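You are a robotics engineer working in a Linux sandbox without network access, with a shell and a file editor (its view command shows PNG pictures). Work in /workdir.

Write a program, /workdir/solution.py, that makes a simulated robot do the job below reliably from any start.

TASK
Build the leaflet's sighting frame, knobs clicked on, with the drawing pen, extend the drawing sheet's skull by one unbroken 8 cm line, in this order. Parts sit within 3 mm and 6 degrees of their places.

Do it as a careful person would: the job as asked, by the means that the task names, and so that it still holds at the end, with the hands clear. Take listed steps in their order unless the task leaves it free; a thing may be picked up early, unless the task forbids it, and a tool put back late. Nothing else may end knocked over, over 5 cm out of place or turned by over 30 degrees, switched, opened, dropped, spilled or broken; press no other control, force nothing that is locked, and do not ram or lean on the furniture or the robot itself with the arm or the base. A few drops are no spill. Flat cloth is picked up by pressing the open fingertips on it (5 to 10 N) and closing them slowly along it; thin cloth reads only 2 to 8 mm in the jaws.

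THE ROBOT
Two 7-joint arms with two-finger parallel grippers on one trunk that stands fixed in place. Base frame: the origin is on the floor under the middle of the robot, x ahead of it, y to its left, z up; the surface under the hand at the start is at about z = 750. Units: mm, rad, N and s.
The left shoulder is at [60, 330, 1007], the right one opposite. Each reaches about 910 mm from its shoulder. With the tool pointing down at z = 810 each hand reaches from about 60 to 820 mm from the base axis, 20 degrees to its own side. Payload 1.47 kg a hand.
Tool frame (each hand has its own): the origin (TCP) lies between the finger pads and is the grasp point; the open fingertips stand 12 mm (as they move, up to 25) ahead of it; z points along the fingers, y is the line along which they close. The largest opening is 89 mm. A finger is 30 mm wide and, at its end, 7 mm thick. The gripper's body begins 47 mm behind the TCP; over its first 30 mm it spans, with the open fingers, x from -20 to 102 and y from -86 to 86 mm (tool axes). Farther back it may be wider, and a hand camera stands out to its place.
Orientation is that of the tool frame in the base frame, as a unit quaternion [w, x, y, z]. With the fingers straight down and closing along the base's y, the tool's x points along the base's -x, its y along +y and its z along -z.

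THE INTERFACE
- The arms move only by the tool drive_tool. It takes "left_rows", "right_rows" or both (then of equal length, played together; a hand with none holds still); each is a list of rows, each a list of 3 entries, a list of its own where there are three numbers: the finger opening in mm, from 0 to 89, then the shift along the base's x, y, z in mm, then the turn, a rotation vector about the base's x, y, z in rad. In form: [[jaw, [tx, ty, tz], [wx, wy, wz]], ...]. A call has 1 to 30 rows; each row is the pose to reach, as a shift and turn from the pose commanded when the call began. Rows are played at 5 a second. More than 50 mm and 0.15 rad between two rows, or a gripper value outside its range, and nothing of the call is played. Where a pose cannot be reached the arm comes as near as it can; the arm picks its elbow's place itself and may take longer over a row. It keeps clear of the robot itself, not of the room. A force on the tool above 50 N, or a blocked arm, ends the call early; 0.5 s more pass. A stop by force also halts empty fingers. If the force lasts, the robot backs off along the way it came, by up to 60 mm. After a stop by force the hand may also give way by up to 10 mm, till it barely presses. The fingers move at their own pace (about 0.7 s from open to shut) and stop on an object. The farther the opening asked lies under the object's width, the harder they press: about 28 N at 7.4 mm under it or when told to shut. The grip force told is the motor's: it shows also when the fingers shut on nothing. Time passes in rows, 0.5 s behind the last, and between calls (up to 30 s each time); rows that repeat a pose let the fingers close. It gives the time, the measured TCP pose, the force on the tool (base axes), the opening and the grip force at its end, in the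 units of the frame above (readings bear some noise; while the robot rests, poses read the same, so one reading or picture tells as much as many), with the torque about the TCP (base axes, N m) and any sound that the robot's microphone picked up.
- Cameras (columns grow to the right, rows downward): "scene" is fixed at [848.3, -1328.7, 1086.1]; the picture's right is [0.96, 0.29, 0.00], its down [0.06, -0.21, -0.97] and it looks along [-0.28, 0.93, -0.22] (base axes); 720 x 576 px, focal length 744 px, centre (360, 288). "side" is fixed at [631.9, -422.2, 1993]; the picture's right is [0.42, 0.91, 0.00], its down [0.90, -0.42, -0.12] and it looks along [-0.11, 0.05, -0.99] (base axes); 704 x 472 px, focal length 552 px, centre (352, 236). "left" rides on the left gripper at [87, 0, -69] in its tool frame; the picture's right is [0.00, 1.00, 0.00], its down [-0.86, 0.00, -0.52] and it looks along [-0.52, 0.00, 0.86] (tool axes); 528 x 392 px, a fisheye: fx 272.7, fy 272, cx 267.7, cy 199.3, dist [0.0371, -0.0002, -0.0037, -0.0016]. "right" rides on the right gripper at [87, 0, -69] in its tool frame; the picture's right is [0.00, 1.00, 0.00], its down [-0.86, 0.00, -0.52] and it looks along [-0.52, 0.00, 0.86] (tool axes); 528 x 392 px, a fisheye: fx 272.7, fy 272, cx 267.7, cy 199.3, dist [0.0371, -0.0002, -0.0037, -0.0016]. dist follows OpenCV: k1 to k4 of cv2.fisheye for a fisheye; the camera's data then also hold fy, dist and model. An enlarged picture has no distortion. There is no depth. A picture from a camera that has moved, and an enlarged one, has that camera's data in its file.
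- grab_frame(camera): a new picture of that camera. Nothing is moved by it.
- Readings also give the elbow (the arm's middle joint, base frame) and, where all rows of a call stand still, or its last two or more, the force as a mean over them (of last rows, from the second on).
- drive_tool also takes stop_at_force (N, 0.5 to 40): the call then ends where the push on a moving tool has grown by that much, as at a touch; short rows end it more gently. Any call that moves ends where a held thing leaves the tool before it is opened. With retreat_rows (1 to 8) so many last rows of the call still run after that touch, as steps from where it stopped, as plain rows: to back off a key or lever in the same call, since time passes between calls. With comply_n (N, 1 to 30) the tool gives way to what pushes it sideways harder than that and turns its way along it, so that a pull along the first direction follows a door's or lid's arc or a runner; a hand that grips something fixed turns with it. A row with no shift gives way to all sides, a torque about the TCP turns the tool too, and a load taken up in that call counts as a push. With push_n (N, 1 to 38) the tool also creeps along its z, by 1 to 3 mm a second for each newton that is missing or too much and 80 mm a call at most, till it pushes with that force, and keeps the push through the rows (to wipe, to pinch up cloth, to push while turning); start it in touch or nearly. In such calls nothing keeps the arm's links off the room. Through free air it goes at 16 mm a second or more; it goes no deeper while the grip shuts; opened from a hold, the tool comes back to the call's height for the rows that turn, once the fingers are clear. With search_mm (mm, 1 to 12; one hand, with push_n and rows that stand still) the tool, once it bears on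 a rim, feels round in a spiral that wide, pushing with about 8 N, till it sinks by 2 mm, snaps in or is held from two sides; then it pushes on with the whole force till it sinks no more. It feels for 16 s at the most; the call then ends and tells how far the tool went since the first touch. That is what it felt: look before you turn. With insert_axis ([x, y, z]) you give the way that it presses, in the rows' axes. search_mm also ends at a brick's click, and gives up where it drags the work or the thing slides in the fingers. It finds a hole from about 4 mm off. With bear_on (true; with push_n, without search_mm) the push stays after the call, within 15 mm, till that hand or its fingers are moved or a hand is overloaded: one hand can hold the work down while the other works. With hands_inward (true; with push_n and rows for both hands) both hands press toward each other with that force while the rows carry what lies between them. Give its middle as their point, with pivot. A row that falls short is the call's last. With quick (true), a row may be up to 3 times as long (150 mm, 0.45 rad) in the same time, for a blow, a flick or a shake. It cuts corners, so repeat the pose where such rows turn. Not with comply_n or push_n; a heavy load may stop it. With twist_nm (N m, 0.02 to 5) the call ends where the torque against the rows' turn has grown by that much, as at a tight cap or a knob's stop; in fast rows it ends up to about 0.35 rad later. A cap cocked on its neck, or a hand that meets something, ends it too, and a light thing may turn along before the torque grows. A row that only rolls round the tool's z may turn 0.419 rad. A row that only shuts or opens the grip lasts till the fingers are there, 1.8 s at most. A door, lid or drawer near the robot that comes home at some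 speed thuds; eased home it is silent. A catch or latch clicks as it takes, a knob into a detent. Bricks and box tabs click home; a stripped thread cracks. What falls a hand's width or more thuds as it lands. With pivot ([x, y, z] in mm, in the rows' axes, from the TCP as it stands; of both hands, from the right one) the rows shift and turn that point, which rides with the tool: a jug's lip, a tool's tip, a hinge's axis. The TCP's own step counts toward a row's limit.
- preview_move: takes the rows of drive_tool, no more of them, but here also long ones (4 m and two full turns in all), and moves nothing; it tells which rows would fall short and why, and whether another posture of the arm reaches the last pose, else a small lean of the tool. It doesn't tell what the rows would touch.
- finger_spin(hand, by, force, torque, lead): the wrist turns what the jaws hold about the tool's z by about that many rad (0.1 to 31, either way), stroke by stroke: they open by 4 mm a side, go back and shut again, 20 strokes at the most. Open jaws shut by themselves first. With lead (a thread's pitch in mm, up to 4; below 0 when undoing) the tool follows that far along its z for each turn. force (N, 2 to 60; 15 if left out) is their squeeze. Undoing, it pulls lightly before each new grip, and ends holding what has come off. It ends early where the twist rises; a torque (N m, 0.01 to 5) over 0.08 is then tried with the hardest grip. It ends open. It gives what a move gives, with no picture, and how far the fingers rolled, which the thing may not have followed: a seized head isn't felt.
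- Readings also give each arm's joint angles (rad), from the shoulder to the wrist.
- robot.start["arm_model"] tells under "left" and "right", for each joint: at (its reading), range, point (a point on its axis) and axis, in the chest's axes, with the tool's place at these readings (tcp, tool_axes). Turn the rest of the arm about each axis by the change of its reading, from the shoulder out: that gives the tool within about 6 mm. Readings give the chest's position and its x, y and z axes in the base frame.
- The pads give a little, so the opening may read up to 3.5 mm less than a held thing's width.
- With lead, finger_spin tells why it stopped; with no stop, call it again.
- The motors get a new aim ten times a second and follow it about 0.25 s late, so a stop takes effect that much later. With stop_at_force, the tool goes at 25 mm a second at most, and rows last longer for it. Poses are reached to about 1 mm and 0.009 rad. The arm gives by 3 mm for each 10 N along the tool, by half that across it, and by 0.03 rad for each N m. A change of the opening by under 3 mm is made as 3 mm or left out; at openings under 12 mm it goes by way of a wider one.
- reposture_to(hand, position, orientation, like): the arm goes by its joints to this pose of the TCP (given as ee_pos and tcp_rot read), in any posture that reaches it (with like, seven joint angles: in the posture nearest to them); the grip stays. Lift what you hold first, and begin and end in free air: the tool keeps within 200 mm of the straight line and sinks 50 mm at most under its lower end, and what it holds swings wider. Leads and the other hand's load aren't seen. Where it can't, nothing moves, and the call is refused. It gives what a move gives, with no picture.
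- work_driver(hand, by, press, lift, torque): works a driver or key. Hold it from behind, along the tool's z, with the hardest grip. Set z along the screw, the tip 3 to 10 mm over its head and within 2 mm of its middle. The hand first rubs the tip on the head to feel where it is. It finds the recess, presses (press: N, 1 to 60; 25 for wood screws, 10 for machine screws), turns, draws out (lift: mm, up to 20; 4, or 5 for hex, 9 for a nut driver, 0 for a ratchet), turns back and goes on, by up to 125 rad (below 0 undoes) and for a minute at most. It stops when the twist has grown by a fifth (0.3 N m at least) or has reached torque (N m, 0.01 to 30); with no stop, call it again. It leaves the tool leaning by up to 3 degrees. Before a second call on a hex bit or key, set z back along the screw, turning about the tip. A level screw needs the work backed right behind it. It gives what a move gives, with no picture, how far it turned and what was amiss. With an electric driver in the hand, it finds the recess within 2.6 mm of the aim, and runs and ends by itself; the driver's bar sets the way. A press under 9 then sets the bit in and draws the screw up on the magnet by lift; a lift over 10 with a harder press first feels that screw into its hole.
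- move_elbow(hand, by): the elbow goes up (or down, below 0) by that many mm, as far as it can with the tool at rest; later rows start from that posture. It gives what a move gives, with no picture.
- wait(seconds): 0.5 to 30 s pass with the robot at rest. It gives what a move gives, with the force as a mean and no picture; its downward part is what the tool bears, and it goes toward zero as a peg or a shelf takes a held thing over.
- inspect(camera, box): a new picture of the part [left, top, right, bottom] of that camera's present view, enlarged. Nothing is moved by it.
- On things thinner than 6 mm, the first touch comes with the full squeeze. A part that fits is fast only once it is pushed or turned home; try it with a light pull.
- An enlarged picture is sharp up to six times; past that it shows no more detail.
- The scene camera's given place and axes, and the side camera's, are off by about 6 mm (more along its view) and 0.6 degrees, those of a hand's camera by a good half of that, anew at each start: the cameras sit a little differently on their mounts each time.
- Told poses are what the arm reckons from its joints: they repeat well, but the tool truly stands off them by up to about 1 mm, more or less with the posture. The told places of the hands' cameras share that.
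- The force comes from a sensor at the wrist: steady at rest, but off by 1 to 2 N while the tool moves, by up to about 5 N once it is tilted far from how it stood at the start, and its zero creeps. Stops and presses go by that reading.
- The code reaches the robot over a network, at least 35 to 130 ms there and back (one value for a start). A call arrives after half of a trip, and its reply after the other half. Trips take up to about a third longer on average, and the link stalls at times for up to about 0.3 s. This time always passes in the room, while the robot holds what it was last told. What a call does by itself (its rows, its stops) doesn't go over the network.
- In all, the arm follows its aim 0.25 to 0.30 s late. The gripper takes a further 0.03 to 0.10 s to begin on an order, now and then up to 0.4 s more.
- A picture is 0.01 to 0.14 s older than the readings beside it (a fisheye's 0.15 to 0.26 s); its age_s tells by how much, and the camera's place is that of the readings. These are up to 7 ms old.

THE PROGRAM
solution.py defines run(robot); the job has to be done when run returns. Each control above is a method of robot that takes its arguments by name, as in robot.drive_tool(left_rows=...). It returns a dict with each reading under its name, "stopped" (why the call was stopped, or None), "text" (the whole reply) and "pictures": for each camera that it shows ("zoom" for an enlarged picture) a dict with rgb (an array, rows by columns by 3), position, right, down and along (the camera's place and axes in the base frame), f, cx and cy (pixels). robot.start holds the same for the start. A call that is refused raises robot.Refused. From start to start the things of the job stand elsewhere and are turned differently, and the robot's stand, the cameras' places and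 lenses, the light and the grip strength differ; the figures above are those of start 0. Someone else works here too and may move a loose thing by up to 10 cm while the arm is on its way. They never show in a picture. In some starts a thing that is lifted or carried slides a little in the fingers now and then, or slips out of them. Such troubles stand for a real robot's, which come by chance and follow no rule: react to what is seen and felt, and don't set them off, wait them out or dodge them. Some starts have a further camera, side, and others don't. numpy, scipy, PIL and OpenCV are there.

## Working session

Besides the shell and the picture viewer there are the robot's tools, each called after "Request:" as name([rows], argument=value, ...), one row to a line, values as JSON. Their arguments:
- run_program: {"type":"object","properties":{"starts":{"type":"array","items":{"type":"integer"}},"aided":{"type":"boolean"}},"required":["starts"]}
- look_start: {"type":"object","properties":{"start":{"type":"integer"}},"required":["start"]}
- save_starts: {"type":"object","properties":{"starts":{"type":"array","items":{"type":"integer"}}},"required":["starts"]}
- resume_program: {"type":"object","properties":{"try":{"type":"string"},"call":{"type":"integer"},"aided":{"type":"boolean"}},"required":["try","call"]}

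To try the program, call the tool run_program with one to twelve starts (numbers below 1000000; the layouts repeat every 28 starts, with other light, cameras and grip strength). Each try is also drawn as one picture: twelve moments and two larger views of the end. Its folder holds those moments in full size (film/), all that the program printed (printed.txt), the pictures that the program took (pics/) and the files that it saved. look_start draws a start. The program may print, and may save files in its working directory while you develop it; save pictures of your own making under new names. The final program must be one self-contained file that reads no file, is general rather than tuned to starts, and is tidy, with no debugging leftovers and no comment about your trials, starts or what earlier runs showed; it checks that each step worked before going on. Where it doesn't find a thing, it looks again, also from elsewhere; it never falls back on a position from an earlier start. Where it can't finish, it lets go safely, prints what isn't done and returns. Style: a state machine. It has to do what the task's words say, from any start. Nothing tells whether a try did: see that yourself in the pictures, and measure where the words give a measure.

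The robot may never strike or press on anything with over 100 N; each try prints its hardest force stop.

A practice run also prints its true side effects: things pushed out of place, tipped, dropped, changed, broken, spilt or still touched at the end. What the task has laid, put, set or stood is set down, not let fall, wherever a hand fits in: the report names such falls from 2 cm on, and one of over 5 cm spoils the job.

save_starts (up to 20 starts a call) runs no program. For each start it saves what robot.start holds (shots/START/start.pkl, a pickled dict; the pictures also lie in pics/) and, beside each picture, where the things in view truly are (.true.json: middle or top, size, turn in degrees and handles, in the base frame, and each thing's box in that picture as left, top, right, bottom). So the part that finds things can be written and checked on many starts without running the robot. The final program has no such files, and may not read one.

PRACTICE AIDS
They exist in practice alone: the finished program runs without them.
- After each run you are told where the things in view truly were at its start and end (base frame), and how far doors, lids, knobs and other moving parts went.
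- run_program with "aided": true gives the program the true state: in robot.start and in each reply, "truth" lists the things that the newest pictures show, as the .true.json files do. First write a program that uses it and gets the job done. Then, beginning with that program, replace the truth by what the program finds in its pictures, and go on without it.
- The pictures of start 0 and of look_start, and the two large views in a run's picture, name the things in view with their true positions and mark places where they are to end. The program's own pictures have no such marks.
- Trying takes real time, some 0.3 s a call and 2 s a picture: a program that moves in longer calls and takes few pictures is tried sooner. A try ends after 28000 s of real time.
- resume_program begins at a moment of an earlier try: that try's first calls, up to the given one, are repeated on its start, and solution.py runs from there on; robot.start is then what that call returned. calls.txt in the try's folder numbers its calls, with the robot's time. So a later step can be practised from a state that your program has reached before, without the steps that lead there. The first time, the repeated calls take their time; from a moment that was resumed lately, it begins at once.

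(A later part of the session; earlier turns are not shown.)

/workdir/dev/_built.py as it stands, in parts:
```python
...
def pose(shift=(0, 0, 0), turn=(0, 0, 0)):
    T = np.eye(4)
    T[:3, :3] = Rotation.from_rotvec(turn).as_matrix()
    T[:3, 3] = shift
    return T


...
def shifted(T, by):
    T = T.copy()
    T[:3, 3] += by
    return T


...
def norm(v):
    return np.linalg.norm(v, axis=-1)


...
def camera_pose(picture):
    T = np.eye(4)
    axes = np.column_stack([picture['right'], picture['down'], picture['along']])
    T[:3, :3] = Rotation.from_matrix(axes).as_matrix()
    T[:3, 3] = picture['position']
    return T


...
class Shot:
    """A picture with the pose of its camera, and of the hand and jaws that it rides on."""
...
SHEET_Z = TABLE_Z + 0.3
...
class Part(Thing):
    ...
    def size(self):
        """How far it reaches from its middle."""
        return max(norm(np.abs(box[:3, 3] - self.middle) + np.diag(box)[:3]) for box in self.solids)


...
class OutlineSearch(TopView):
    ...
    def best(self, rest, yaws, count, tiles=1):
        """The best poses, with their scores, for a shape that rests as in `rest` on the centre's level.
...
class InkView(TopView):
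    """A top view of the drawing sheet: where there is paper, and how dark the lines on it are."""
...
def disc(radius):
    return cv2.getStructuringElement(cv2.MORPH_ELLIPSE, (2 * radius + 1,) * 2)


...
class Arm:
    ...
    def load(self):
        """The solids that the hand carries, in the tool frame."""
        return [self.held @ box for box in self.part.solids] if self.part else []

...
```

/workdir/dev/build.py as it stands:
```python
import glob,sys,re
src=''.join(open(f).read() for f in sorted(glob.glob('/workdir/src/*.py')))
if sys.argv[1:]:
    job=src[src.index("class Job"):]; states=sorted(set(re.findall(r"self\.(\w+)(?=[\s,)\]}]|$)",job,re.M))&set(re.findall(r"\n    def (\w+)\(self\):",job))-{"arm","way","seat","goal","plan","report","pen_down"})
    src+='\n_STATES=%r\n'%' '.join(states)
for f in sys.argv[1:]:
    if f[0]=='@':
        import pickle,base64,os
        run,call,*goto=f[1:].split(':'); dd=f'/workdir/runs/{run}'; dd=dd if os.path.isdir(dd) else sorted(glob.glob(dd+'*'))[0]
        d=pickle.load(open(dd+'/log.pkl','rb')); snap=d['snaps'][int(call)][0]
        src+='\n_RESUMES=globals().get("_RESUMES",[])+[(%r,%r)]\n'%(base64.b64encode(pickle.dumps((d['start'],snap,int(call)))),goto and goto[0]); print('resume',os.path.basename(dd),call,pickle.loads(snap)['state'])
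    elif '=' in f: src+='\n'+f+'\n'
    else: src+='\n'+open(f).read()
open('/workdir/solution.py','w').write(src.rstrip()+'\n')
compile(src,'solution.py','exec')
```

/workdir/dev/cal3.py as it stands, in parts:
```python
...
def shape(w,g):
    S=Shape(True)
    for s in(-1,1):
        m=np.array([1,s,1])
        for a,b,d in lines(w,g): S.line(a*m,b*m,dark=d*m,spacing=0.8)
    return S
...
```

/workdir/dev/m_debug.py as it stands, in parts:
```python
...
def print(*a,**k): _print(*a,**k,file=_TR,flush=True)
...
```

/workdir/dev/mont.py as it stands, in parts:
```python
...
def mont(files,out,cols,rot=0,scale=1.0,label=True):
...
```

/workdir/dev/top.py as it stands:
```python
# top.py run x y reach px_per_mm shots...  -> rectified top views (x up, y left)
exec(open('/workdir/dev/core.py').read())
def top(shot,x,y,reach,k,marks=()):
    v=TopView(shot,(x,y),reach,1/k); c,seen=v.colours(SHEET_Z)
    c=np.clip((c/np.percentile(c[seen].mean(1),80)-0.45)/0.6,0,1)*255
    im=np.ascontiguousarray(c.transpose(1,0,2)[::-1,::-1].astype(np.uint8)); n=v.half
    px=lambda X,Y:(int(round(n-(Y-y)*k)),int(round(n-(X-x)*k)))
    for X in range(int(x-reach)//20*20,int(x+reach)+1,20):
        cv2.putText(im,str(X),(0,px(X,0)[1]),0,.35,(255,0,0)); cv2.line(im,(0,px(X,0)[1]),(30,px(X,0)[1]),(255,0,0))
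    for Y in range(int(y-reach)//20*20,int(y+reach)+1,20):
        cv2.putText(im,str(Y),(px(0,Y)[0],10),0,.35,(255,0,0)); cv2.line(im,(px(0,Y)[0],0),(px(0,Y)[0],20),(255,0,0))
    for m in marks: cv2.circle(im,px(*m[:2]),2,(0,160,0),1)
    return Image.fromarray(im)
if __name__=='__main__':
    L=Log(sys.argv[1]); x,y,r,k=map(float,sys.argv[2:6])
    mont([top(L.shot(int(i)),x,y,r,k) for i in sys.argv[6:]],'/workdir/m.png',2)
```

```bash
cd /workdir && rm -f m.png; python - <<'EOF'
import cv2, numpy as np, glob, os, json
ims=[]
for r in ('105','110'):
  for f in sorted(glob.glob(f'runs/048_start{r}/pics/*_zoom.png'))[-4:]:
    im=cv2.imread(f); print(f,im.shape,json.load(open(f[:-4]+'.json')))
    s=400/max(im.shape[:2]); im=cv2.resize(im,None,fx=s,fy=s,interpolation=cv2.INTER_AREA)
    c=np.zeros((400,400,3),np.uint8); c[:im.shape[0],:im.shape[1]]=im
    ims.append(c)
cv2.imwrite('m.png',np.vstack([np.hstack(ims[k:k+4]) for k in (0,4)]))
EOF
```

```text
runs/048_start105/pics/450_zoom.png (528, 528, 3) {'position': [697.6, -136.6, 1020.2], 'right': [0.0342, -0.9228, 0.3838], 'down': [-0.9895, 0.0228, 0.1431], 'along': [-0.1408, -0.3847, -0.9123], 'f': 333.2, 'cx': 482.3, 'cy': 356.4, 'age_s': 0.191}
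runs/048_start105/pics/463_zoom.png (528, 528, 3) {'position': [573.9, -93.8, 920.7], 'right': [-0.708, -0.7062, 0.0009], 'down': [-0.3661, 0.366, -0.8555], 'along': [0.6038, -0.606, -0.5177], 'f': 375.4, 'cx': 271.9, 'cy': 215.5, 'age_s': 0.172}
runs/048_start105/pics/472_zoom.png (528, 528, 3) {'position': [666.7, -124.5, 1019.2], 'right': [0.6331, -0.6708, -0.3864], 'down': [-0.6779, -0.7214, 0.1416], 'along': [-0.3737, 0.1723, -0.9115], 'f': 180.2, 'cx': 141.4, 'cy': 386.2, 'age_s': 0.196}
runs/048_start105/pics/483_zoom.png (528, 528, 3) {'position': [690.9, 32.7, 917.8], 'right': [0.9997, 0.0247, 0.0005], 'down': [0.0211, -0.8643, 0.5024], 'along': [0.0129, -0.5023, -0.8647], 'f': 581.7, 'cx': 272.4, 'cy': 312.2, 'age_s': 0.191}
runs/048_start110/pics/425_zoom.png (528, 528, 3) {'position': [694.2, 124.9, 1008.7], 'right': [0.9235, 0.3838, 0.0033], 'down': [0.0274, -0.0745, 0.9968], 'along': [0.3828, -0.9205, -0.0794], 'f': 123.1, 'cx': 263.8, 'cy': 263.8, 'age_s': 0.241}
runs/048_start110/pics/440_zoom.png (528, 528, 3) {'position': [615.9, 92.2, 803.3], 'right': [0.9208, 0.39, 0.0038], 'down': [0.0133, -0.0413, 0.9991], 'along': [0.3898, -0.9199, -0.0432], 'f': 338.2, 'cx': 264.2, 'cy': 192.7, 'age_s': 0.218}
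runs/048_start110/pics/449_zoom.png (528, 528, 3) {'position': [702.8, -9.6, 1015.9], 'right': [-0.0336, -0.9199, -0.3907], 'down': [-0.9888, -0.0264, 0.1473], 'along': [-0.1459, 0.3914, -0.9086], 'f': 331.4, 'cx': 45.6, 'cy': 355.2, 'age_s': 0.225}
runs/048_start110/pics/462_zoom.png (528, 528, 3) {'position': [750.6, 11.3, 955.6], 'right': [-0.9935, -0.1133, 0.0136], 'down': [-0.1135, 0.9933, -0.0222], 'along': [-0.011, -0.0237, -0.9997], 'f': 575.5, 'cx': 269.8, 'cy': 170.4, 'age_s': 0.227}
```

View /workdir/m.png

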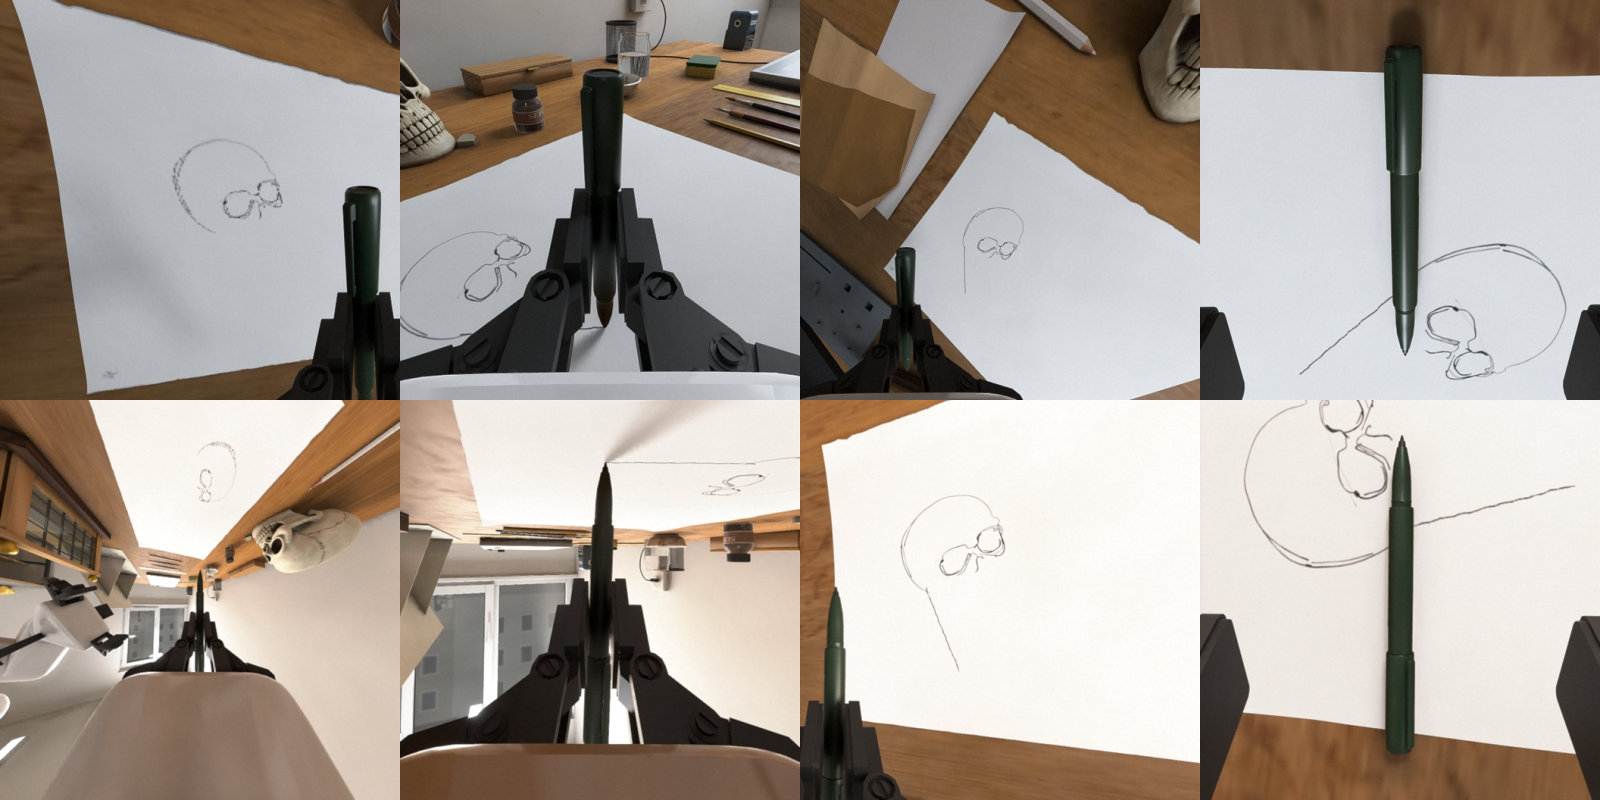

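```bash
cd /workdir && export OMP_NUM_THREADS=1 OPENBLAS_NUM_THREADS=1 && cat > dev/vl.py <<'EOF'
# vl.py RUNPREFIX : lines of CLEAN runs (no log), measured independently from the saved pictures (longest straight run of ink)
exec(open('/workdir/dev/top.py').read().split("if __name__")[0])
def pic(f):
    p=json.load(open(f[:-4]+'.json')); p['rgb']=cv2.imread(f)[...,::-1].copy()
    C=camera_pose(p); return Shot(p,C,shifted(C,-C[:3,2]*0)@pose((0,3000,300)),10)
ims=[]
for d in sorted(x for r in sys.argv[1:] for x in glob.glob(f'/workdir/runs/{r}*')):
    run=os.path.basename(d); best=None
    for f in sorted(glob.glob(d+'/pics/*_zoom.png'),key=lambda f:int(os.path.basename(f).split('_')[0]))[::-1][:25]:
        s=pic(f); mid=np.r_[(s.size/2-[s.picture['cx'],s.picture['cy']])/s.picture['f'],1]; ray=s.camera[:3,:3]@mid
        if ray[2]>-0.3: continue
        hit=s.eye+s.camera[:3,2]*(SHEET_Z-s.eye[2])/s.camera[2,2]; across=s.size[0]/s.picture['f']*norm(hit-s.eye)
        if across<240: continue
        hit=s.eye+ray*(SHEET_Z-s.eye[2])/ray[2]
        v=InkView(s,hit,130,[]); m=((v.ink>0.08)*255).astype(np.uint8); m=cv2.dilate(m,disc(2))
        Ls=cv2.HoughLinesP(m,1,np.pi/720,120,minLineLength=150,maxLineGap=0)
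        for x0,y0,x1,y1 in ([] if Ls is None else Ls[:,0]):
            a,b=v.grid[y0,x0],v.grid[y1,x1]; n=norm(a-b)-2
            if n<110 and (best is None or n>best[0]): best=(n,a,b,s,f)
        if best: break
    if not best: print(run,'no line'); continue
    n,a,b,s,f=best; print(run,os.path.basename(f),'straight unbroken run of %.0f mm'%n)
    im=top(s,*(a+b)/2,58,3.3); ImageDraw.Draw(im).text((100,365),run,fill=(255,0,255)); ims.append(im)
mont(ims,'/workdir/m.png',4)
EOF
rm -f m.png; python dev/vl.py 048
```

```text
048_start102 509_zoom.png straight unbroken run of 88 mm
048_start103 541_zoom.png straight unbroken run of 85 mm
048_start104 824_zoom.png straight unbroken run of 88 mm
048_start105 420_zoom.png straight unbroken run of 105 mm
048_start106 no line
048_start107 472_zoom.png straight unbroken run of 86 mm
048_start108 443_zoom.png straight unbroken run of 89 mm
048_start109 503_zoom.png straight unbroken run of 89 mm
048_start110 449_zoom.png straight unbroken run of 86 mm
048_start111 417_zoom.png straight unbroken run of 85 mm
048_start115 472_zoom.png straight unbroken run of 89 mm
048_start119 no line
```

View /workdir/m.png

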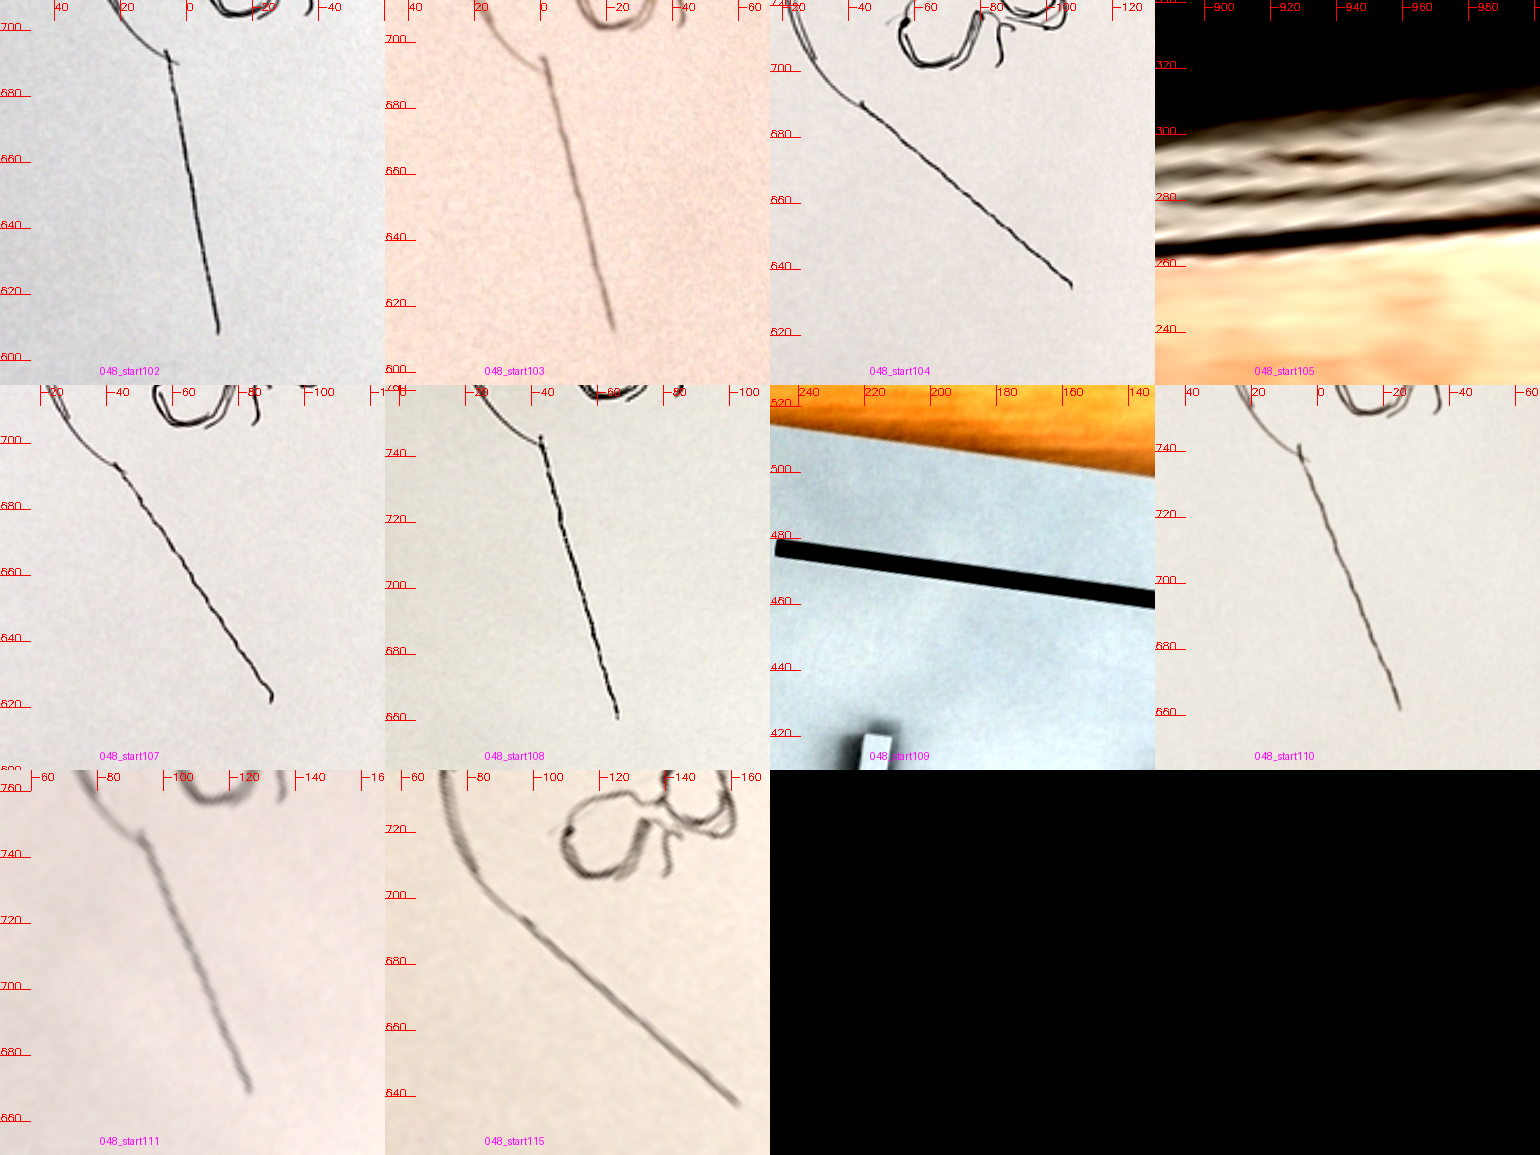

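```bash
cd /workdir && export OMP_NUM_THREADS=1 OPENBLAS_NUM_THREADS=1 && python - <<'EOF'
import re
s=open('dev/vl.py').read()
s=s.replace('''        hit=s.eye+ray*(SHEET_Z-s.eye[2])/ray[2]
        v=InkView(s,hit,130,[]); m=((v.ink>0.08)*255)''','''        hit=s.eye+ray*(SHEET_Z-s.eye[2])/ray[2]
        if not 500<s.eye[0]<900 or abs(s.eye[1])>350: continue
        hit=np.array([690,-40,SHEET_Z])
        v=InkView(s,hit,170,[]); m=((v.ink>0.06)*255)''').replace("[:25]","[:8]")
open('dev/vl.py','w').write(s)
EOF
rm -f m.png; python dev/vl.py 048_start105 048_start106 048_start119
```

```text
048_start105 472_zoom.png straight unbroken run of 108 mm
048_start106 413_zoom.png straight unbroken run of 97 mm
048_start119 642_zoom.png straight unbroken run of 91 mm
```

View /workdir/m.png

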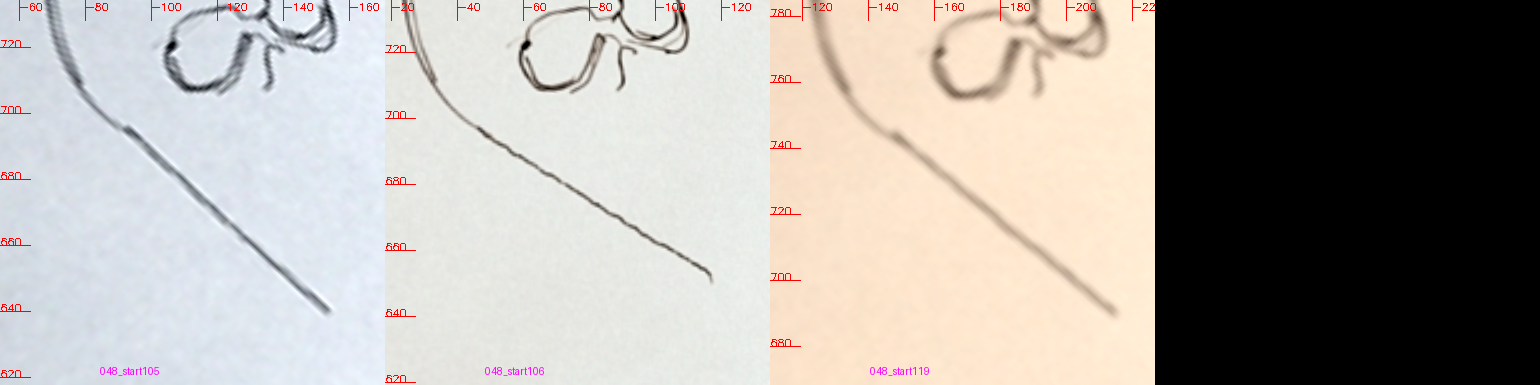

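```bash
cd /workdir && export OMP_NUM_THREADS=1 OPENBLAS_NUM_THREADS=1; cp solution.py old/solution_048.py; cat dev/m_debug.py | head -120; cat dev/h_drop.py; cat dev/ds.py; df -h /workdir | tail -1; python dev/build.py dev/m_debug.py
```

```text
# ======== dev only: tracing
import pickle as _pk, traceback as _tb
import builtins as _b
_print=_b.print; _TR=open('trace.txt','w') if __name__!='solution' else None
def print(*a,**k): _print(*a,**k,file=_TR,flush=True)
_FITS=[]; _N=[0]; _JOB=[None]; _TRUTH={}
_fit0=fit_shape
def _r(v,n=1): return '['+' '.join(f'{x:.{n}f}' for x in np.ravel(v))+']'
def _name(shape):
    j=_JOB[0]
    for t in (j.bench.board,j.bench.base,j.bench.leaflet,*j.bench.parts,*[v for v in vars(j.bench).values() if isinstance(v,Thing)]):
        if t.shape is shape: return t.name
    return 'hand' if shape.on_hand else '?'
def fit_shape(views,guess,prior,frame=None,others=()):
    f=_fit0(views,guess,prior,frame,others)
    F=guess if frame is None else frame
    d=inverse(F)@f.pose@inverse(guess)@F
    nm=_name(views[0][1])
    callers=[__import__('sys')._getframe(k).f_code.co_name for k in (1,2)]
    if 'fit_loose' in callers or 'fit_held' in callers: return f
    quiet='best_fit' in callers
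    if not quiet: print(f'      fit#{len(_FITS)} {nm} s={f.support:.2f}/{f.in_view:.1f} d={_r(d[:3,3])} r={_r(1000*turn_between(np.eye(4),d),0)} at={_r(f.pose[:3,3])}')
    _FITS.append(dict(name=nm,state=getattr(_JOB[0],'_st',''),guess=guess,prior=prior,frame=frame,pose=f.pose,support=f.support,
        others=[(T,_name(s)) for T,s in others],shots=[getattr(s,'_id',None) for s,_ in views]))
    return f
_SHOTS=[]; _Q=[{}]
_shot0=Arm._shot
def _shot(self,picture):
    s=_shot0(self,picture); s._id=len(_SHOTS)
    _SHOTS.append(({**picture,'rgb':cv2.imencode('.png',np.asarray(picture['rgb'],np.uint8))[1]},s.camera,s.tool,s.opening,_N[0],getattr(_JOB[0],'_st','')))
    return s
Arm._shot=_shot
class _Spy:
    def __init__(s,r): s._r=r; s.start=r.start; s.Refused=r.Refused
    def __getattr__(s,name):
        fn=getattr(s._r,name)
        def call(**k):
            try: out=fn(**k)
            except Exception as e:
                print('    REFUSED',name,str(e)[:300]); raise
            _N[0]+=1
            for t in out.get('truth',[]) or []: _TRUTH[(t['name'],tuple(t['centre']))]=(_N[0],t)
            if name not in('inspect','grab_frame'):
                sw=__import__('sys')._getframe(3).f_code.co_name in('swing','go','set_jaw') or __import__('sys')._getframe(4).f_code.co_name=='go'; sw=sw and not out['stopped'] and not out.get('heard')
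                side=k.get('hand') or ('left' if 'left_rows' in k else 'right' if 'right_rows' in k else _JOB[0].arm.side)
                opt={a:b for a,b in k.items() if a not in('left_rows','right_rows','hand','position','orientation','like')}
                extra={a:b for a,b in out.items() if not a.startswith(('left','right','chest','stopped')) and a not in('text','pictures','stopped','time_s','truth')}
                rows=k.get(side+'_rows')
                what=f'{name[:5]} {side[0]}'+(f' n{len(rows)} j{rows[-1][0]:.0f} {_r(rows[-1][1])}' if rows else '')
                if not sw: print(f'    {_N[0]} t{out["time_s"]:.0f} {what} {opt or ""} -> {_r(out[side+"_ee_pos"])} F{_r(out[side+"_contact_force"])} w{out[side+"_gripper_width"]} g{out[side+"_gripper_force"]:.0f} {(out["stopped"] or "")[:110].replace('the force on the tool changed by as much as was asked','FORCE').split('; the comm')[0]} {extra or ""}')
                if name=='reposture_to' and np.abs(_Q[0].get(side,0)-np.array(k['like'])).max()>0.7: print('      drift was',_r(_Q[0].get(side,0)-np.array(k['like']),2))
                _Q[0][side]=np.array(out[side+'_joint angles'])
                if name=='reposture_to' and np.abs(np.array(out[side+'_joint angles'])-k['like']).max()>0.25: print('      posture differs',_r(out[side+'_joint angles'],2),_r(k['like'],2))
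            return out
        return call
def _true(name,c):
    nm={'post':'grooved post','knob':'post knob'}.get(name,name)
    ts=[t for n,t in _TRUTH.values() if t['name']==nm and n>_N[0]-8]
    t=min(ts,key=lambda t:norm(t['centre']-c),default=None)
    return f"true {t['centre']} tilt {t.get('tilt')}" if t else ''
_gp0=guess_poses
def guess_poses(shots,part,spot,reach,bench,hints):
    fits=_gp0(shots,part,spot,reach,bench,hints)
    for f in [f for k,f in enumerate(fits[:1 if reach<50 else 3]) if f.evidence>0.33 or reach<50]:
        c=apply(f.pose,part.middle)
        _FITS.append(dict(name=part.name,state='search',guess=f.pose,prior=ANYHOW,frame=None,pose=f.pose,support=f.support,others=[],shots=[s._id for s in shots]))
        print(f'      guess#{len(_FITS)-1} r{reach:.0f} ev={f.evidence:.2f} s={f.support:.2f} v={f.in_view:.1f} tone={f.tone:.2f} at={_r(c)} tilt={np.degrees(lean_of(f.pose)):.0f}',_true(part.name,c))
    return fits
_fh0=fit_held
def fit_held(side,own,part,T):
    t0=time.process_time(); f=_fh0(side,own,part,T); c=apply(f.pose,part.middle)
    _FITS.append(dict(name=part.name,state='examine',guess=T,prior=SWUNG,frame=own.tool,pose=f.pose,support=f.support,others=[],shots=[side._id,own._id]))
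    print(f'      examined#{len(_FITS)-1} s={f.support:.2f} v={f.in_view:.1f} tone={f.tone:.2f} moved={_r(c-apply(T,part.middle))} swing={np.degrees(turn_between(T,f.pose)@own.tool[:3,1]):.1f} at={_r(c)} tilt={np.degrees(lean_of(f.pose)):.1f} {time.process_time()-t0:.0f}s',_true(part.name,c))
    return f
_go0=Job.go_on
def _go(self):
    t0=time.process_time(); out=_go0(self); w=self.way
    print(f'      way on {out.__name__} {w.purpose} {w.arm.side} cost {w.cost:.1f} lean {lean_of(w.end@w.grip@pose(turn=(np.pi,0,0))):.2f} to {_r(w.end[:3,3],0)} {time.process_time()-t0:.0f}s'); return out
Job.go_on=_go
_plan0=Job.plan
def _plan(self):
    t0=time.process_time(); w=_plan0(self)
    if w: print(f'      way {w.purpose} {w.arm.side} cost {w.cost:.1f} lean {lean_of(w.starts[0]@w.grip@pose(turn=(np.pi,0,0))):.2f} from {_r(w.starts[0][:3,3],0)} tilt {np.degrees(lean_of(w.starts[0])):.0f} to {_r(w.end[:3,3],0)} {time.process_time()-t0:.0f}s')
    return w
Job.plan=_plan
def _wrap(name):
    fn=getattr(Job,name)
    def w(self,*a,**k):
        self._st=name+' '+(self.part.name if self.part else '')
        print('  ==',self._st,'@%d'%_N[0]); open('mem.txt','a').write(f"{_N[0]} {name} {__import__('resource').getrusage(0).ru_maxrss//1024} {time.process_time():.0f}\n"); _SNAPS.setdefault(_N[0],[]).append(_snap(self,name))
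        try: return fn(self,*a,**k)
        except Trouble as e:
            print('  !! TROUBLE',e); _EV.append(f'{_N[0]}:{e}'); raise
        except Exception as e:
            print('  !! CRASH',_tb.format_exc()[-900:]); _EV.append(f'{_N[0]}:CRASH {e!r}'[:120]); raise
    w.__name__=name
    setattr(Job,name,w)
_EV=[]; _SNAPS={}; _START=[None]
def _things(job): b=job.bench; return [b.board,b.base,b.leaflet,*b.parts,b.helper]
def _strip(r): return {k:({c:{a:b for a,b in p.items() if a!='rgb'} for c,p in v.items()} if k=='pictures' else v) for k,v in r.items() if k not in('text','truth')}
def _blank(start):
    for c in('left','right'): start['pictures'][c]['rgb']=np.zeros((392,528,3),np.uint8)
    return start
def _plain(job,v):
    if isinstance(v,Thing): return ('@thing',_things(job).index(v))
    if isinstance(v,Arm): return ('@arm',v.side)
    if isinstance(v,Way): return ('@way',{k:_plain(job,x) for k,x in vars(v).items()})
    if isinstance(v,list): return [_plain(job,x) for x in v]
    return v
def _rich(job,v):
    if isinstance(v,tuple) and v and isinstance(v[0],str) and v[0].startswith('@'):
        if v[0]=='@thing': return _things(job)[v[1]]
        if v[0]=='@arm': return job._arms[v[1]]
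        return Way(**{k:_rich(job,x) for k,x in v[1].items()})
    if isinstance(v,list): return [_rich(job,x) for x in v]
    return v
def _snap(job,state):
    return _pk.dumps(dict(state=state,job={k:_plain(job,v) for k,v in vars(job).items() if k not in('robot','bench','_arms') and not isinstance(v,TopView)},

# ======== dev only: drops put in by hand, to exercise the recovery
_DROP=[None]; _RNG=[None]; _WANT=[lambda job: False]
_follow0=Arm.follow
def _follow(self,poses,**options):
    if _DROP[0] is None or not self.part or options: return _follow0(self,poses,**options)
    if _DROP[0]>=len(poses):
        _DROP[0]-=len(poses); return _follow0(self,poses,**options)
    k,_DROP[0]=_DROP[0],None
    rows=[[0.0 if i<k else float(max(12.5,self.opening+5)),(T[:3,3]-self.aim[:3,3]).tolist(),turn_between(self.aim,T).tolist()] for i,T in enumerate(poses[:k+3])]
    self.reply=self.robot.drive_tool(**{self.side+'_rows':rows}); self.aim=self.tool
    self.reply=self.robot.drive_tool(**{self.side+'_rows':[[rows[-1][0],[0,0,0],[0,0,0]]]*3})
    print('  ** DROPPED',self.part.name,_r(self.tool[:3,3])); _EV.append('drop')
    return _follow0(self,[self.aim]*2)
Arm.follow=_follow
_travel0=Job.travel
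def _travel(self,arm,goal):
    if arm.part and _WANT[0](self):
        _DROP[0]=int(_RNG[0].uniform(0,1)*(norm((goal-arm.aim)[:3,3])/36+1))
    return _travel0(self,arm,goal)
Job.travel=_travel
def _seed(job):
    _RNG[0]=np.random.default_rng(int(abs(sum(job.robot.start['pictures']['left']['position'])+sum(job.robot.start['right_ee_pos']))*100)+globals().get('_SALT',0))
exec(open('/workdir/dev/core.py').read())
TN={'post':'grooved post','knob':'post knob'}
def samples(starts=range(14,26),run='027'):
    for s in starts:
        r=f'{run}_start{s}'; L=Log(r); prev=[]
        for rec in pickle.load(open(rundir(r)+'/rec.pkl','rb')):
            rec['run']=r; rec['s']=s; rec['L']=L
            b=rec['bench']=Bench(); d=pickle.loads(L.d['snaps'][rec['snap']][-1]); 
            for t,v in zip([b.board,b.base,b.leaflet,*b.parts],d['things']): vars(t).update(v)
            p=rec['P']=b.parts[rec['part']]; p.pose=None
            known=[apply(o.pose,o.middle) for o in b.parts if o.name==p.name and o.pose is not None]+[np.array(t['centre']) for n,t in prev if n==p.name]
            c=[t for t in rec['all'] if t['name']==TN.get(p.name,p.name) and all(norm(t['centre']-k)>8 for k in known)]
            rec['truth']=min(c,key=lambda t:norm((t['centre']-rec['near'])[:2])) if c else None
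            rec['prev']=[np.array(t['centre']) for n,t in prev]
            if rec['truth']: prev.append((p.name,rec['truth']))
            yield rec
def shot_of(rec,k):
    i=rec['ids'].get(k); return None if i is None else rec['L'].shot(i)
NAMES=[p.name for p in Bench().parts]
/dev/vda        252G  6.8G   75G   9% /
```

Request:
run_program(starts=[109], aided=true)

```text
start 109: the program ran to its end; ended at 591 s after 386 calls; force stops 0; side effects: none; picture: runs/049_start109/film.png
truly, at the start (base frame, mm): frame base middle [407.0, -253.0, 761.0], turned -80.0 degrees; grooved post middle [444.0, 31.0, 836.0], turned -98.0 degrees; grooved post middle [434.0, -43.0, 836.0], turned -98.0 degrees; bottom rail middle [330.0, 193.0, 778.0], turned -98.0 degrees; grid pane middle [462.0, 170.0, 806.0], turned -98.0 degrees; top rail middle [393.0, 174.0, 780.0], turned -98.0 degrees; sight rod middle [378.0, 25.0, 790.0], turned -98.0 degrees; sight sleeve middle [369.0, -39.0, 788.0], turned -98.0 degrees; peep sight middle [295.0, 87.0, 792.0], turned -98.0 degrees; post knob middle [302.0, 25.0, 778.0], turned -98.0 degrees; post knob middle [265.0, -144.0, 760.0], turned 6.0 degrees; drawing pen middle [697.0, -24.0, 756.0], turned -173.0 degrees; drawing sheet middle [700.0, -154.0, 750.0], its own corners [[552.0, 51.0, 750.0], [550.0, -359.0, 758.0], [848.0, -360.0, 754.0], [848.0, 60.0, 754.0]], 100% lying open; graphite pencil middle [666.0, -423.0, 754.0], turned -2.0 degrees; frame board middle [372.0, 96.0, 764.0], turned -98.0 degrees; dip pen middle [665.0, -477.0, 754.0], turned 95.0 degrees
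truly, at the end (base frame, mm): frame base middle [407.0, -253.0, 761.0], turned -80.0 degrees; grooved post middle [469.0, -323.0, 836.0], turned -79.0 degrees; grooved post middle [441.0, -165.0, 836.0], turned 100.0 degrees; bottom rail middle [454.0, -244.0, 782.0], turned -80.0 degrees; grid pane middle [455.0, -245.0, 844.0], turned -80.0 degrees; top rail middle [455.0, -244.0, 902.0], turned -80.0 degrees; sight rod middle [356.0, -262.0, 790.0], turned -12.0 degrees; sight sleeve middle [356.0, -261.0, 792.0], turned -103.0 degrees; peep sight middle [356.0, -262.0, 836.0], turned -80.0 degrees; post knob middle [441.0, -165.0, 917.0], turned -125.0 degrees; post knob middle [469.0, -323.0, 917.0], turned -51.0 degrees; drawing pen middle [698.0, -26.0, 756.0], turned -173.0 degrees; drawing sheet middle [701.0, -154.0, 750.0], its own corners [[558.0, 53.0, 750.0], [548.0, -357.0, 758.0], [846.0, -363.0, 754.0], [854.0, 57.0, 754.0]], 100% lying open; frame leaflet middle [360.0, -624.0, 883.0], turned -88.0 degrees
SUMMARY seated 11 calls 386 MB 295 events []
```

```bash
cd /workdir && cp old/solution_048.py solution.py && sed -n '/^class Arm:/,$p' src/f_arm.py
```

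```text
class Arm:
    """One arm with its gripper and hand camera."""

    def __init__(self, robot, side):
        self.robot, self.side = robot, side
        self.model = ArmModel(robot.start, side)
        self.reply = robot.start
        self.aim = self.tool
        self.jaw = self.opening
        self.lens = robot.start['pictures'][side]
        self.told_mount = inverse(self.model.tool) @ camera_pose(self.lens)
        self.mount = self.told_mount
        self.settled = True
        self.sounds = ''
        self.part = None            # what the jaws hold
        self.held = None            # its pose in the tool frame

    def _read(self, name):
        return np.array(self.reply[f'{self.side}_{name}'], float)

    @property
    def tool(self):
        w, x, y, z = self._read('tcp_rot')
        return pose(self._read('ee_pos'), Rotation.from_quat([x, y, z, w]).as_rotvec())

    @property
    def joints(self):
        return self._read('joint angles')

    @property
    def force(self):
        return self._read('contact_force')

    @property
    def opening(self):
        return float(self._read('gripper_width'))

    @property
    def shoulder(self):
        return self.model.points[0]

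    def load(self):
        """The solids that the hand carries, in the tool frame."""
        return [self.held @ box for box in self.part.solids] if self.part else []

    def hang(self):
        """How far under the TCP the load may hang once it has slid and swung."""
        return norm(corners(self.part, self.held)).max() + 30 if self.part else 1.0

    def solids(self):
        """The arm and its load where they are."""
        return [*self.model.solids(self.joints, self.opening), *(self.tool @ box for box in self.load())]

    def screens(self):
        """What the held part hides from the camera."""
        return [(self.tool @ self.held, self.part.shape)] if self.part else []

    def _call(self, control, aim, **arguments):
        """Run a control; returns whether it was stopped or fell short."""
        self.reply = getattr(self.robot, control)(**arguments)
        self.settled = False
        self.sounds += self.reply.get('heard') or ''
        aim = self.tool if aim is None else aim
        short = any('out of reach' in name for name in self.reply) and norm((self.tool - aim)[:3, 3]) > 2
        stopped = bool(self.reply['stopped'] or short)
        self.aim = self.tool if stopped else aim
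        if self.part and self.opening < 1.5:
            raise Trouble(f'the {self.part.name} slipped out of the fingers')
        return stopped

    def follow(self, poses, **options):
        """Drive through the poses, one to a row."""
        rows = [[float(self.jaw), (T[:3, 3] - self.aim[:3, 3]).tolist(),
                 turn_between(self.aim, T).tolist()] for T in poses]
        aim = None if 'push_n' in options else poses[-1]
        return self._call('drive_tool', aim, **{f'{self.side}_rows': rows}, **options)

    def move(self, T, step=30.0, **options):
        """Go straight to a pose, at `step` mm to a row or as near to that as one call allows."""
        shift, turn = T[:3, 3] - self.aim[:3, 3], turn_between(self.aim, T)
        n = int(np.clip(np.ceil(max(norm(shift) / step, norm(turn) / 0.1)), 1, 30))
        start = self.aim
        return self.follow([pose(start[:3, 3] + shift * k / n, turn * k / n) @ shifted(start, -start[:3, 3])
                            for k in range(1, n + 1)], **options)

    def go(self, T, **options):
        """Like move, but with no call where the hand is there already."""
        return self.move(T, **options) if norm((T - self.aim)[:3, 3]) > 1 else None

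    def swing(self, start, end):
        """Follow the tool's way from one posture to another, in legs that each end in its posture."""
        postures = np.linspace(start, end, 200)
        poses = [self.model.forward(joints)[0] for joints in postures]
        rows = np.cumsum([max(norm((b - a)[:3, 3]) / 36, norm(turn_between(a, b)) / 0.11)
                          for a, b in zip(poses, poses[1:])])
        marks = 1 + np.flatnonzero(np.diff(rows.astype(int), append=-1))
        for leg in np.array_split(marks, 1 + len(marks) // 10):
            stopped = self.follow([poses[k] for k in leg]) or self.reposture(postures[leg[-1]])
            if stopped:
                return stopped
        return None

    def reposture(self, joints):
        """Bring the elbow back to where the posture has it, with the tool in its place."""
        if np.abs(self.joints - joints).max() < 0.15:
            return None
        x, y, z, w = Rotation.from_matrix(self.aim[:3, :3]).as_quat().tolist()
        try:
            return self._call('reposture_to', self.aim, hand=self.side, position=self.aim[:3, 3].tolist(),
                              orientation=[w, x, y, z], like=joints.tolist())
        except self.robot.Refused:
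            return None

    def set_jaw(self, opening):
        self.jaw = opening
        return self.follow([self.aim] * 2)

    def rest(self):
        """Let the arm come to rest; the force is then read as a mean."""
        return self._call('wait', self.aim, seconds=0.5)

    def _shot(self, picture):
        tool = camera_pose(picture) @ inverse(self.told_mount)
        return Shot(picture, tool @ self.mount, tool, self.opening)

    def _settle(self):
        if not self.settled:
            time.sleep(0.35)
            self.settled = True

    def look(self):
        self._settle()
        return self._shot(self.robot.grab_frame(camera=self.side)['pictures'][self.side])

    def zoom(self, points, margin=10.0):
        """An enlarged picture of these points with `margin` mm round them; None if out of view."""
        view = Shot(self.lens, self.tool @ self.mount, self.tool, self.opening)
        points = np.atleast_2d(points)
        pixels = view.project(points)
        spare = (margin * self.lens['f'] / norm(points - view.eye))[:, None]
        low = np.maximum((pixels - spare).min(0), 0)
        high = np.minimum((pixels + spare).max(0), view.size)
        if np.any(high - low < 4):
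            return None
        half = np.minimum(max(44, (high - low).max() / 2), view.size / 2)
        middle = np.clip((low + high) / 2, half, view.size - half)
        self._settle()
        box = np.rint(np.r_[middle - half, middle + half]).astype(int).tolist()
        return self._shot(self.robot.inspect(camera=self.side, box=box)['pictures']['zoom'])

    def calibrate(self):
        """Find how the camera sits on the hand from its view of the open fingers."""
        outline, views = finger_outline(self.opening), []
        for side in (-1, 1):
            finger = [(x, side * (self.opening / 2 + 3), z) for x, z in ((16, 11), (-15, -18))]
            shot = self.zoom(apply(self.tool, finger), 8)
            views.append((Shot(shot.picture, self.told_mount, np.eye(4), shot.opening), outline))
        found = fit_shape(views, np.eye(4), [5, 5, 5, 0.012, 0.012, 0.012], frame=self.told_mount)
        if found.support < 0.7:
            return False
        self.mount = inverse(found.pose) @ self.told_mount
        return True
```

```bash
cd /workdir && sed -n '1,/^class InkView/p' src/e_search.py
```

```text
# ---------------------------------------------------------------------------- coarse search

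class TopView:
    """A picture laid out on level planes round a point of the table."""

    def __init__(self, shot, centre, reach, cell):
        self.shot, self.cell = shot, cell
        self.half = int(reach / cell) + 1
        steps = np.arange(-self.half, self.half + 1) * cell
        self.grid = np.stack(np.meshgrid(centre[0] + steps, centre[1] + steps), -1)

    def colours(self, z):
        """The colours on the plane at height z, and where it is in view."""
        points = np.dstack([self.grid, np.full(self.grid.shape[:2], z)])
        pixels = self.shot.project(points)
        return self.shot.sample(pixels), self.shot.sees_pixels(pixels)


class OutlineSearch(TopView):
    """Slides a thing's outline, and its colour if it has one, over a picture, up to `reach` from a point."""

    DIRECTIONS = 12

    def __init__(self, shot, thing, centre, reach, cell):
        super().__init__(shot, centre, reach + 1.3 * max(norm(thing.shape.points)) + 8 * cell, cell)
        self.thing, self.centre, self.steps = thing, centre, int(reach / cell)
        self.core = thing.lattice((-0.45, 0.45)) if thing.colour else np.zeros((0, 3))
        self.planes = {}

    def plane(self, z):
        """For each direction, how clearly the colour changes that way and not across; last, its likeness.  In %."""
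        if z not in self.planes:
            colours, seen = self.colours(z)
            logs = cv2.GaussianBlur(np.log(colours + 10), (0, 0), 1.2)
            dx, dy = (np.gradient(logs, axis=k) for k in (1, 0))
            xx, xy, yy = (dx * dx).sum(2), (dx * dy).sum(2), (dy * dy).sum(2)
            change = np.array([np.sqrt(np.abs(x * x * xx + 2 * x * y * xy + y * y * yy))
                               for x, y, _ in circle(2 * self.DIRECTIONS)[:self.DIRECTIONS].tolist()])
            change = np.maximum(change - np.roll(change, self.DIRECTIONS // 2, axis=0), 0)
            layers = [*change / (change + 0.05), likeness(colours, self.thing.colour or STEEL)]
            self.planes[z] = np.rint(100 * np.where(seen, layers, np.float32(0.2))).astype(np.uint8)
        return self.planes[z]

    def scores(self, T, rows, columns):
        """How well the picture shows the thing when its pose T is shifted by these many cells."""
        eye = self.shot.eye - self.cell * np.array([columns.mean(), rows.mean(), 0])
        points, along, _ = self.thing.shape.edges(apply(inverse(T), eye))
        pick = slice(None, None, max(1, len(points) // 60))
        across = np.cross(along[pick] @ T[:3, :3].T, apply(T, points[pick]) - eye)
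        layers = np.rint(np.arctan2(across[:, 1], across[:, 0]) / np.pi * self.DIRECTIONS).astype(int)
        layers = [*layers % self.DIRECTIONS, *[-1] * len(self.core)]
        points = apply(T, np.vstack([points[pick], self.core]))
        ray, levels = points - eye, np.round(points[:, 2] / 4) * 4
        spots = points + ray * ((levels - points[:, 2]) / ray[:, 2])[:, None]
        firsts = np.rint((spots - self.centre)[:, :2] / self.cell).astype(int) + self.half + (columns[0], rows[0])
        firsts = np.clip(firsts, 0, len(self.grid) - np.array([len(columns), len(rows)]))
        cuts = [self.plane(z)[k, j:j + len(rows), i:i + len(columns)] for z, k, (i, j) in zip(levels, layers, firsts)]
        outline, core = cuts[:len(across)], cuts[len(across):]
        match = np.mean(outline, 0) / 100 if outline else np.zeros((len(rows), len(columns)))
        return match * (np.sqrt(np.mean(core, 0) / 100) if core else 1)

    def best(self, rest, yaws, count, tiles=1):
        """The best poses, with their scores, for a shape that rests as in `rest` on the centre's level.

        A tall shape looks different across the picture and needs more than one tile.
        """
        poses = [flat(*self.centre, yaw) @ rest for yaw in yaws]
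        bands = np.array_split(np.arange(-self.steps, self.steps + 1), tiles)
        scores = np.array([np.block([[self.scores(T, rows, columns) for columns in bands] for rows in bands])
                           for T in poses])
        top = scores.max(0)
        peaks = np.argwhere(top == cv2.dilate(top, np.ones((9, 9))))
        return [(top[j, i], shifted(poses[scores[:, j, i].argmax()], [*(np.array([i, j]) - self.steps) * self.cell, 0]))
                for j, i in peaks[np.argsort(-top[tuple(peaks.T)])[:count]]]


def search_colour(shot, tint, size, around, reach, count=4):
    """Points near `around`, at its height, where a spot under `size` wide stands out in a tint.

    `tint` weighs the logarithms of red, green and blue.
    """
    view = TopView(shot, around, reach, 1.5)
    colours, seen = view.colours(around[2])
    spot = cv2.GaussianBlur(np.log(colours + 10) @ np.float32(tint), (0, 0), 2.5)
    r = int(size / 2 / view.cell)
    spot = seen * (spot - cv2.dilate(spot, cv2.circle(np.zeros((2 * r + 1,) * 2, np.uint8), (r, r), r, 1)))
    peaks = np.argwhere((spot == cv2.dilate(spot, np.ones((r, r)))) & (spot > 0.18))
    peaks = peaks[np.argsort(-spot[tuple(peaks.T)])[:count]]
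    return [np.r_[view.grid[j, i], around[2]] for j, i in peaks]


class InkView(TopView):
```

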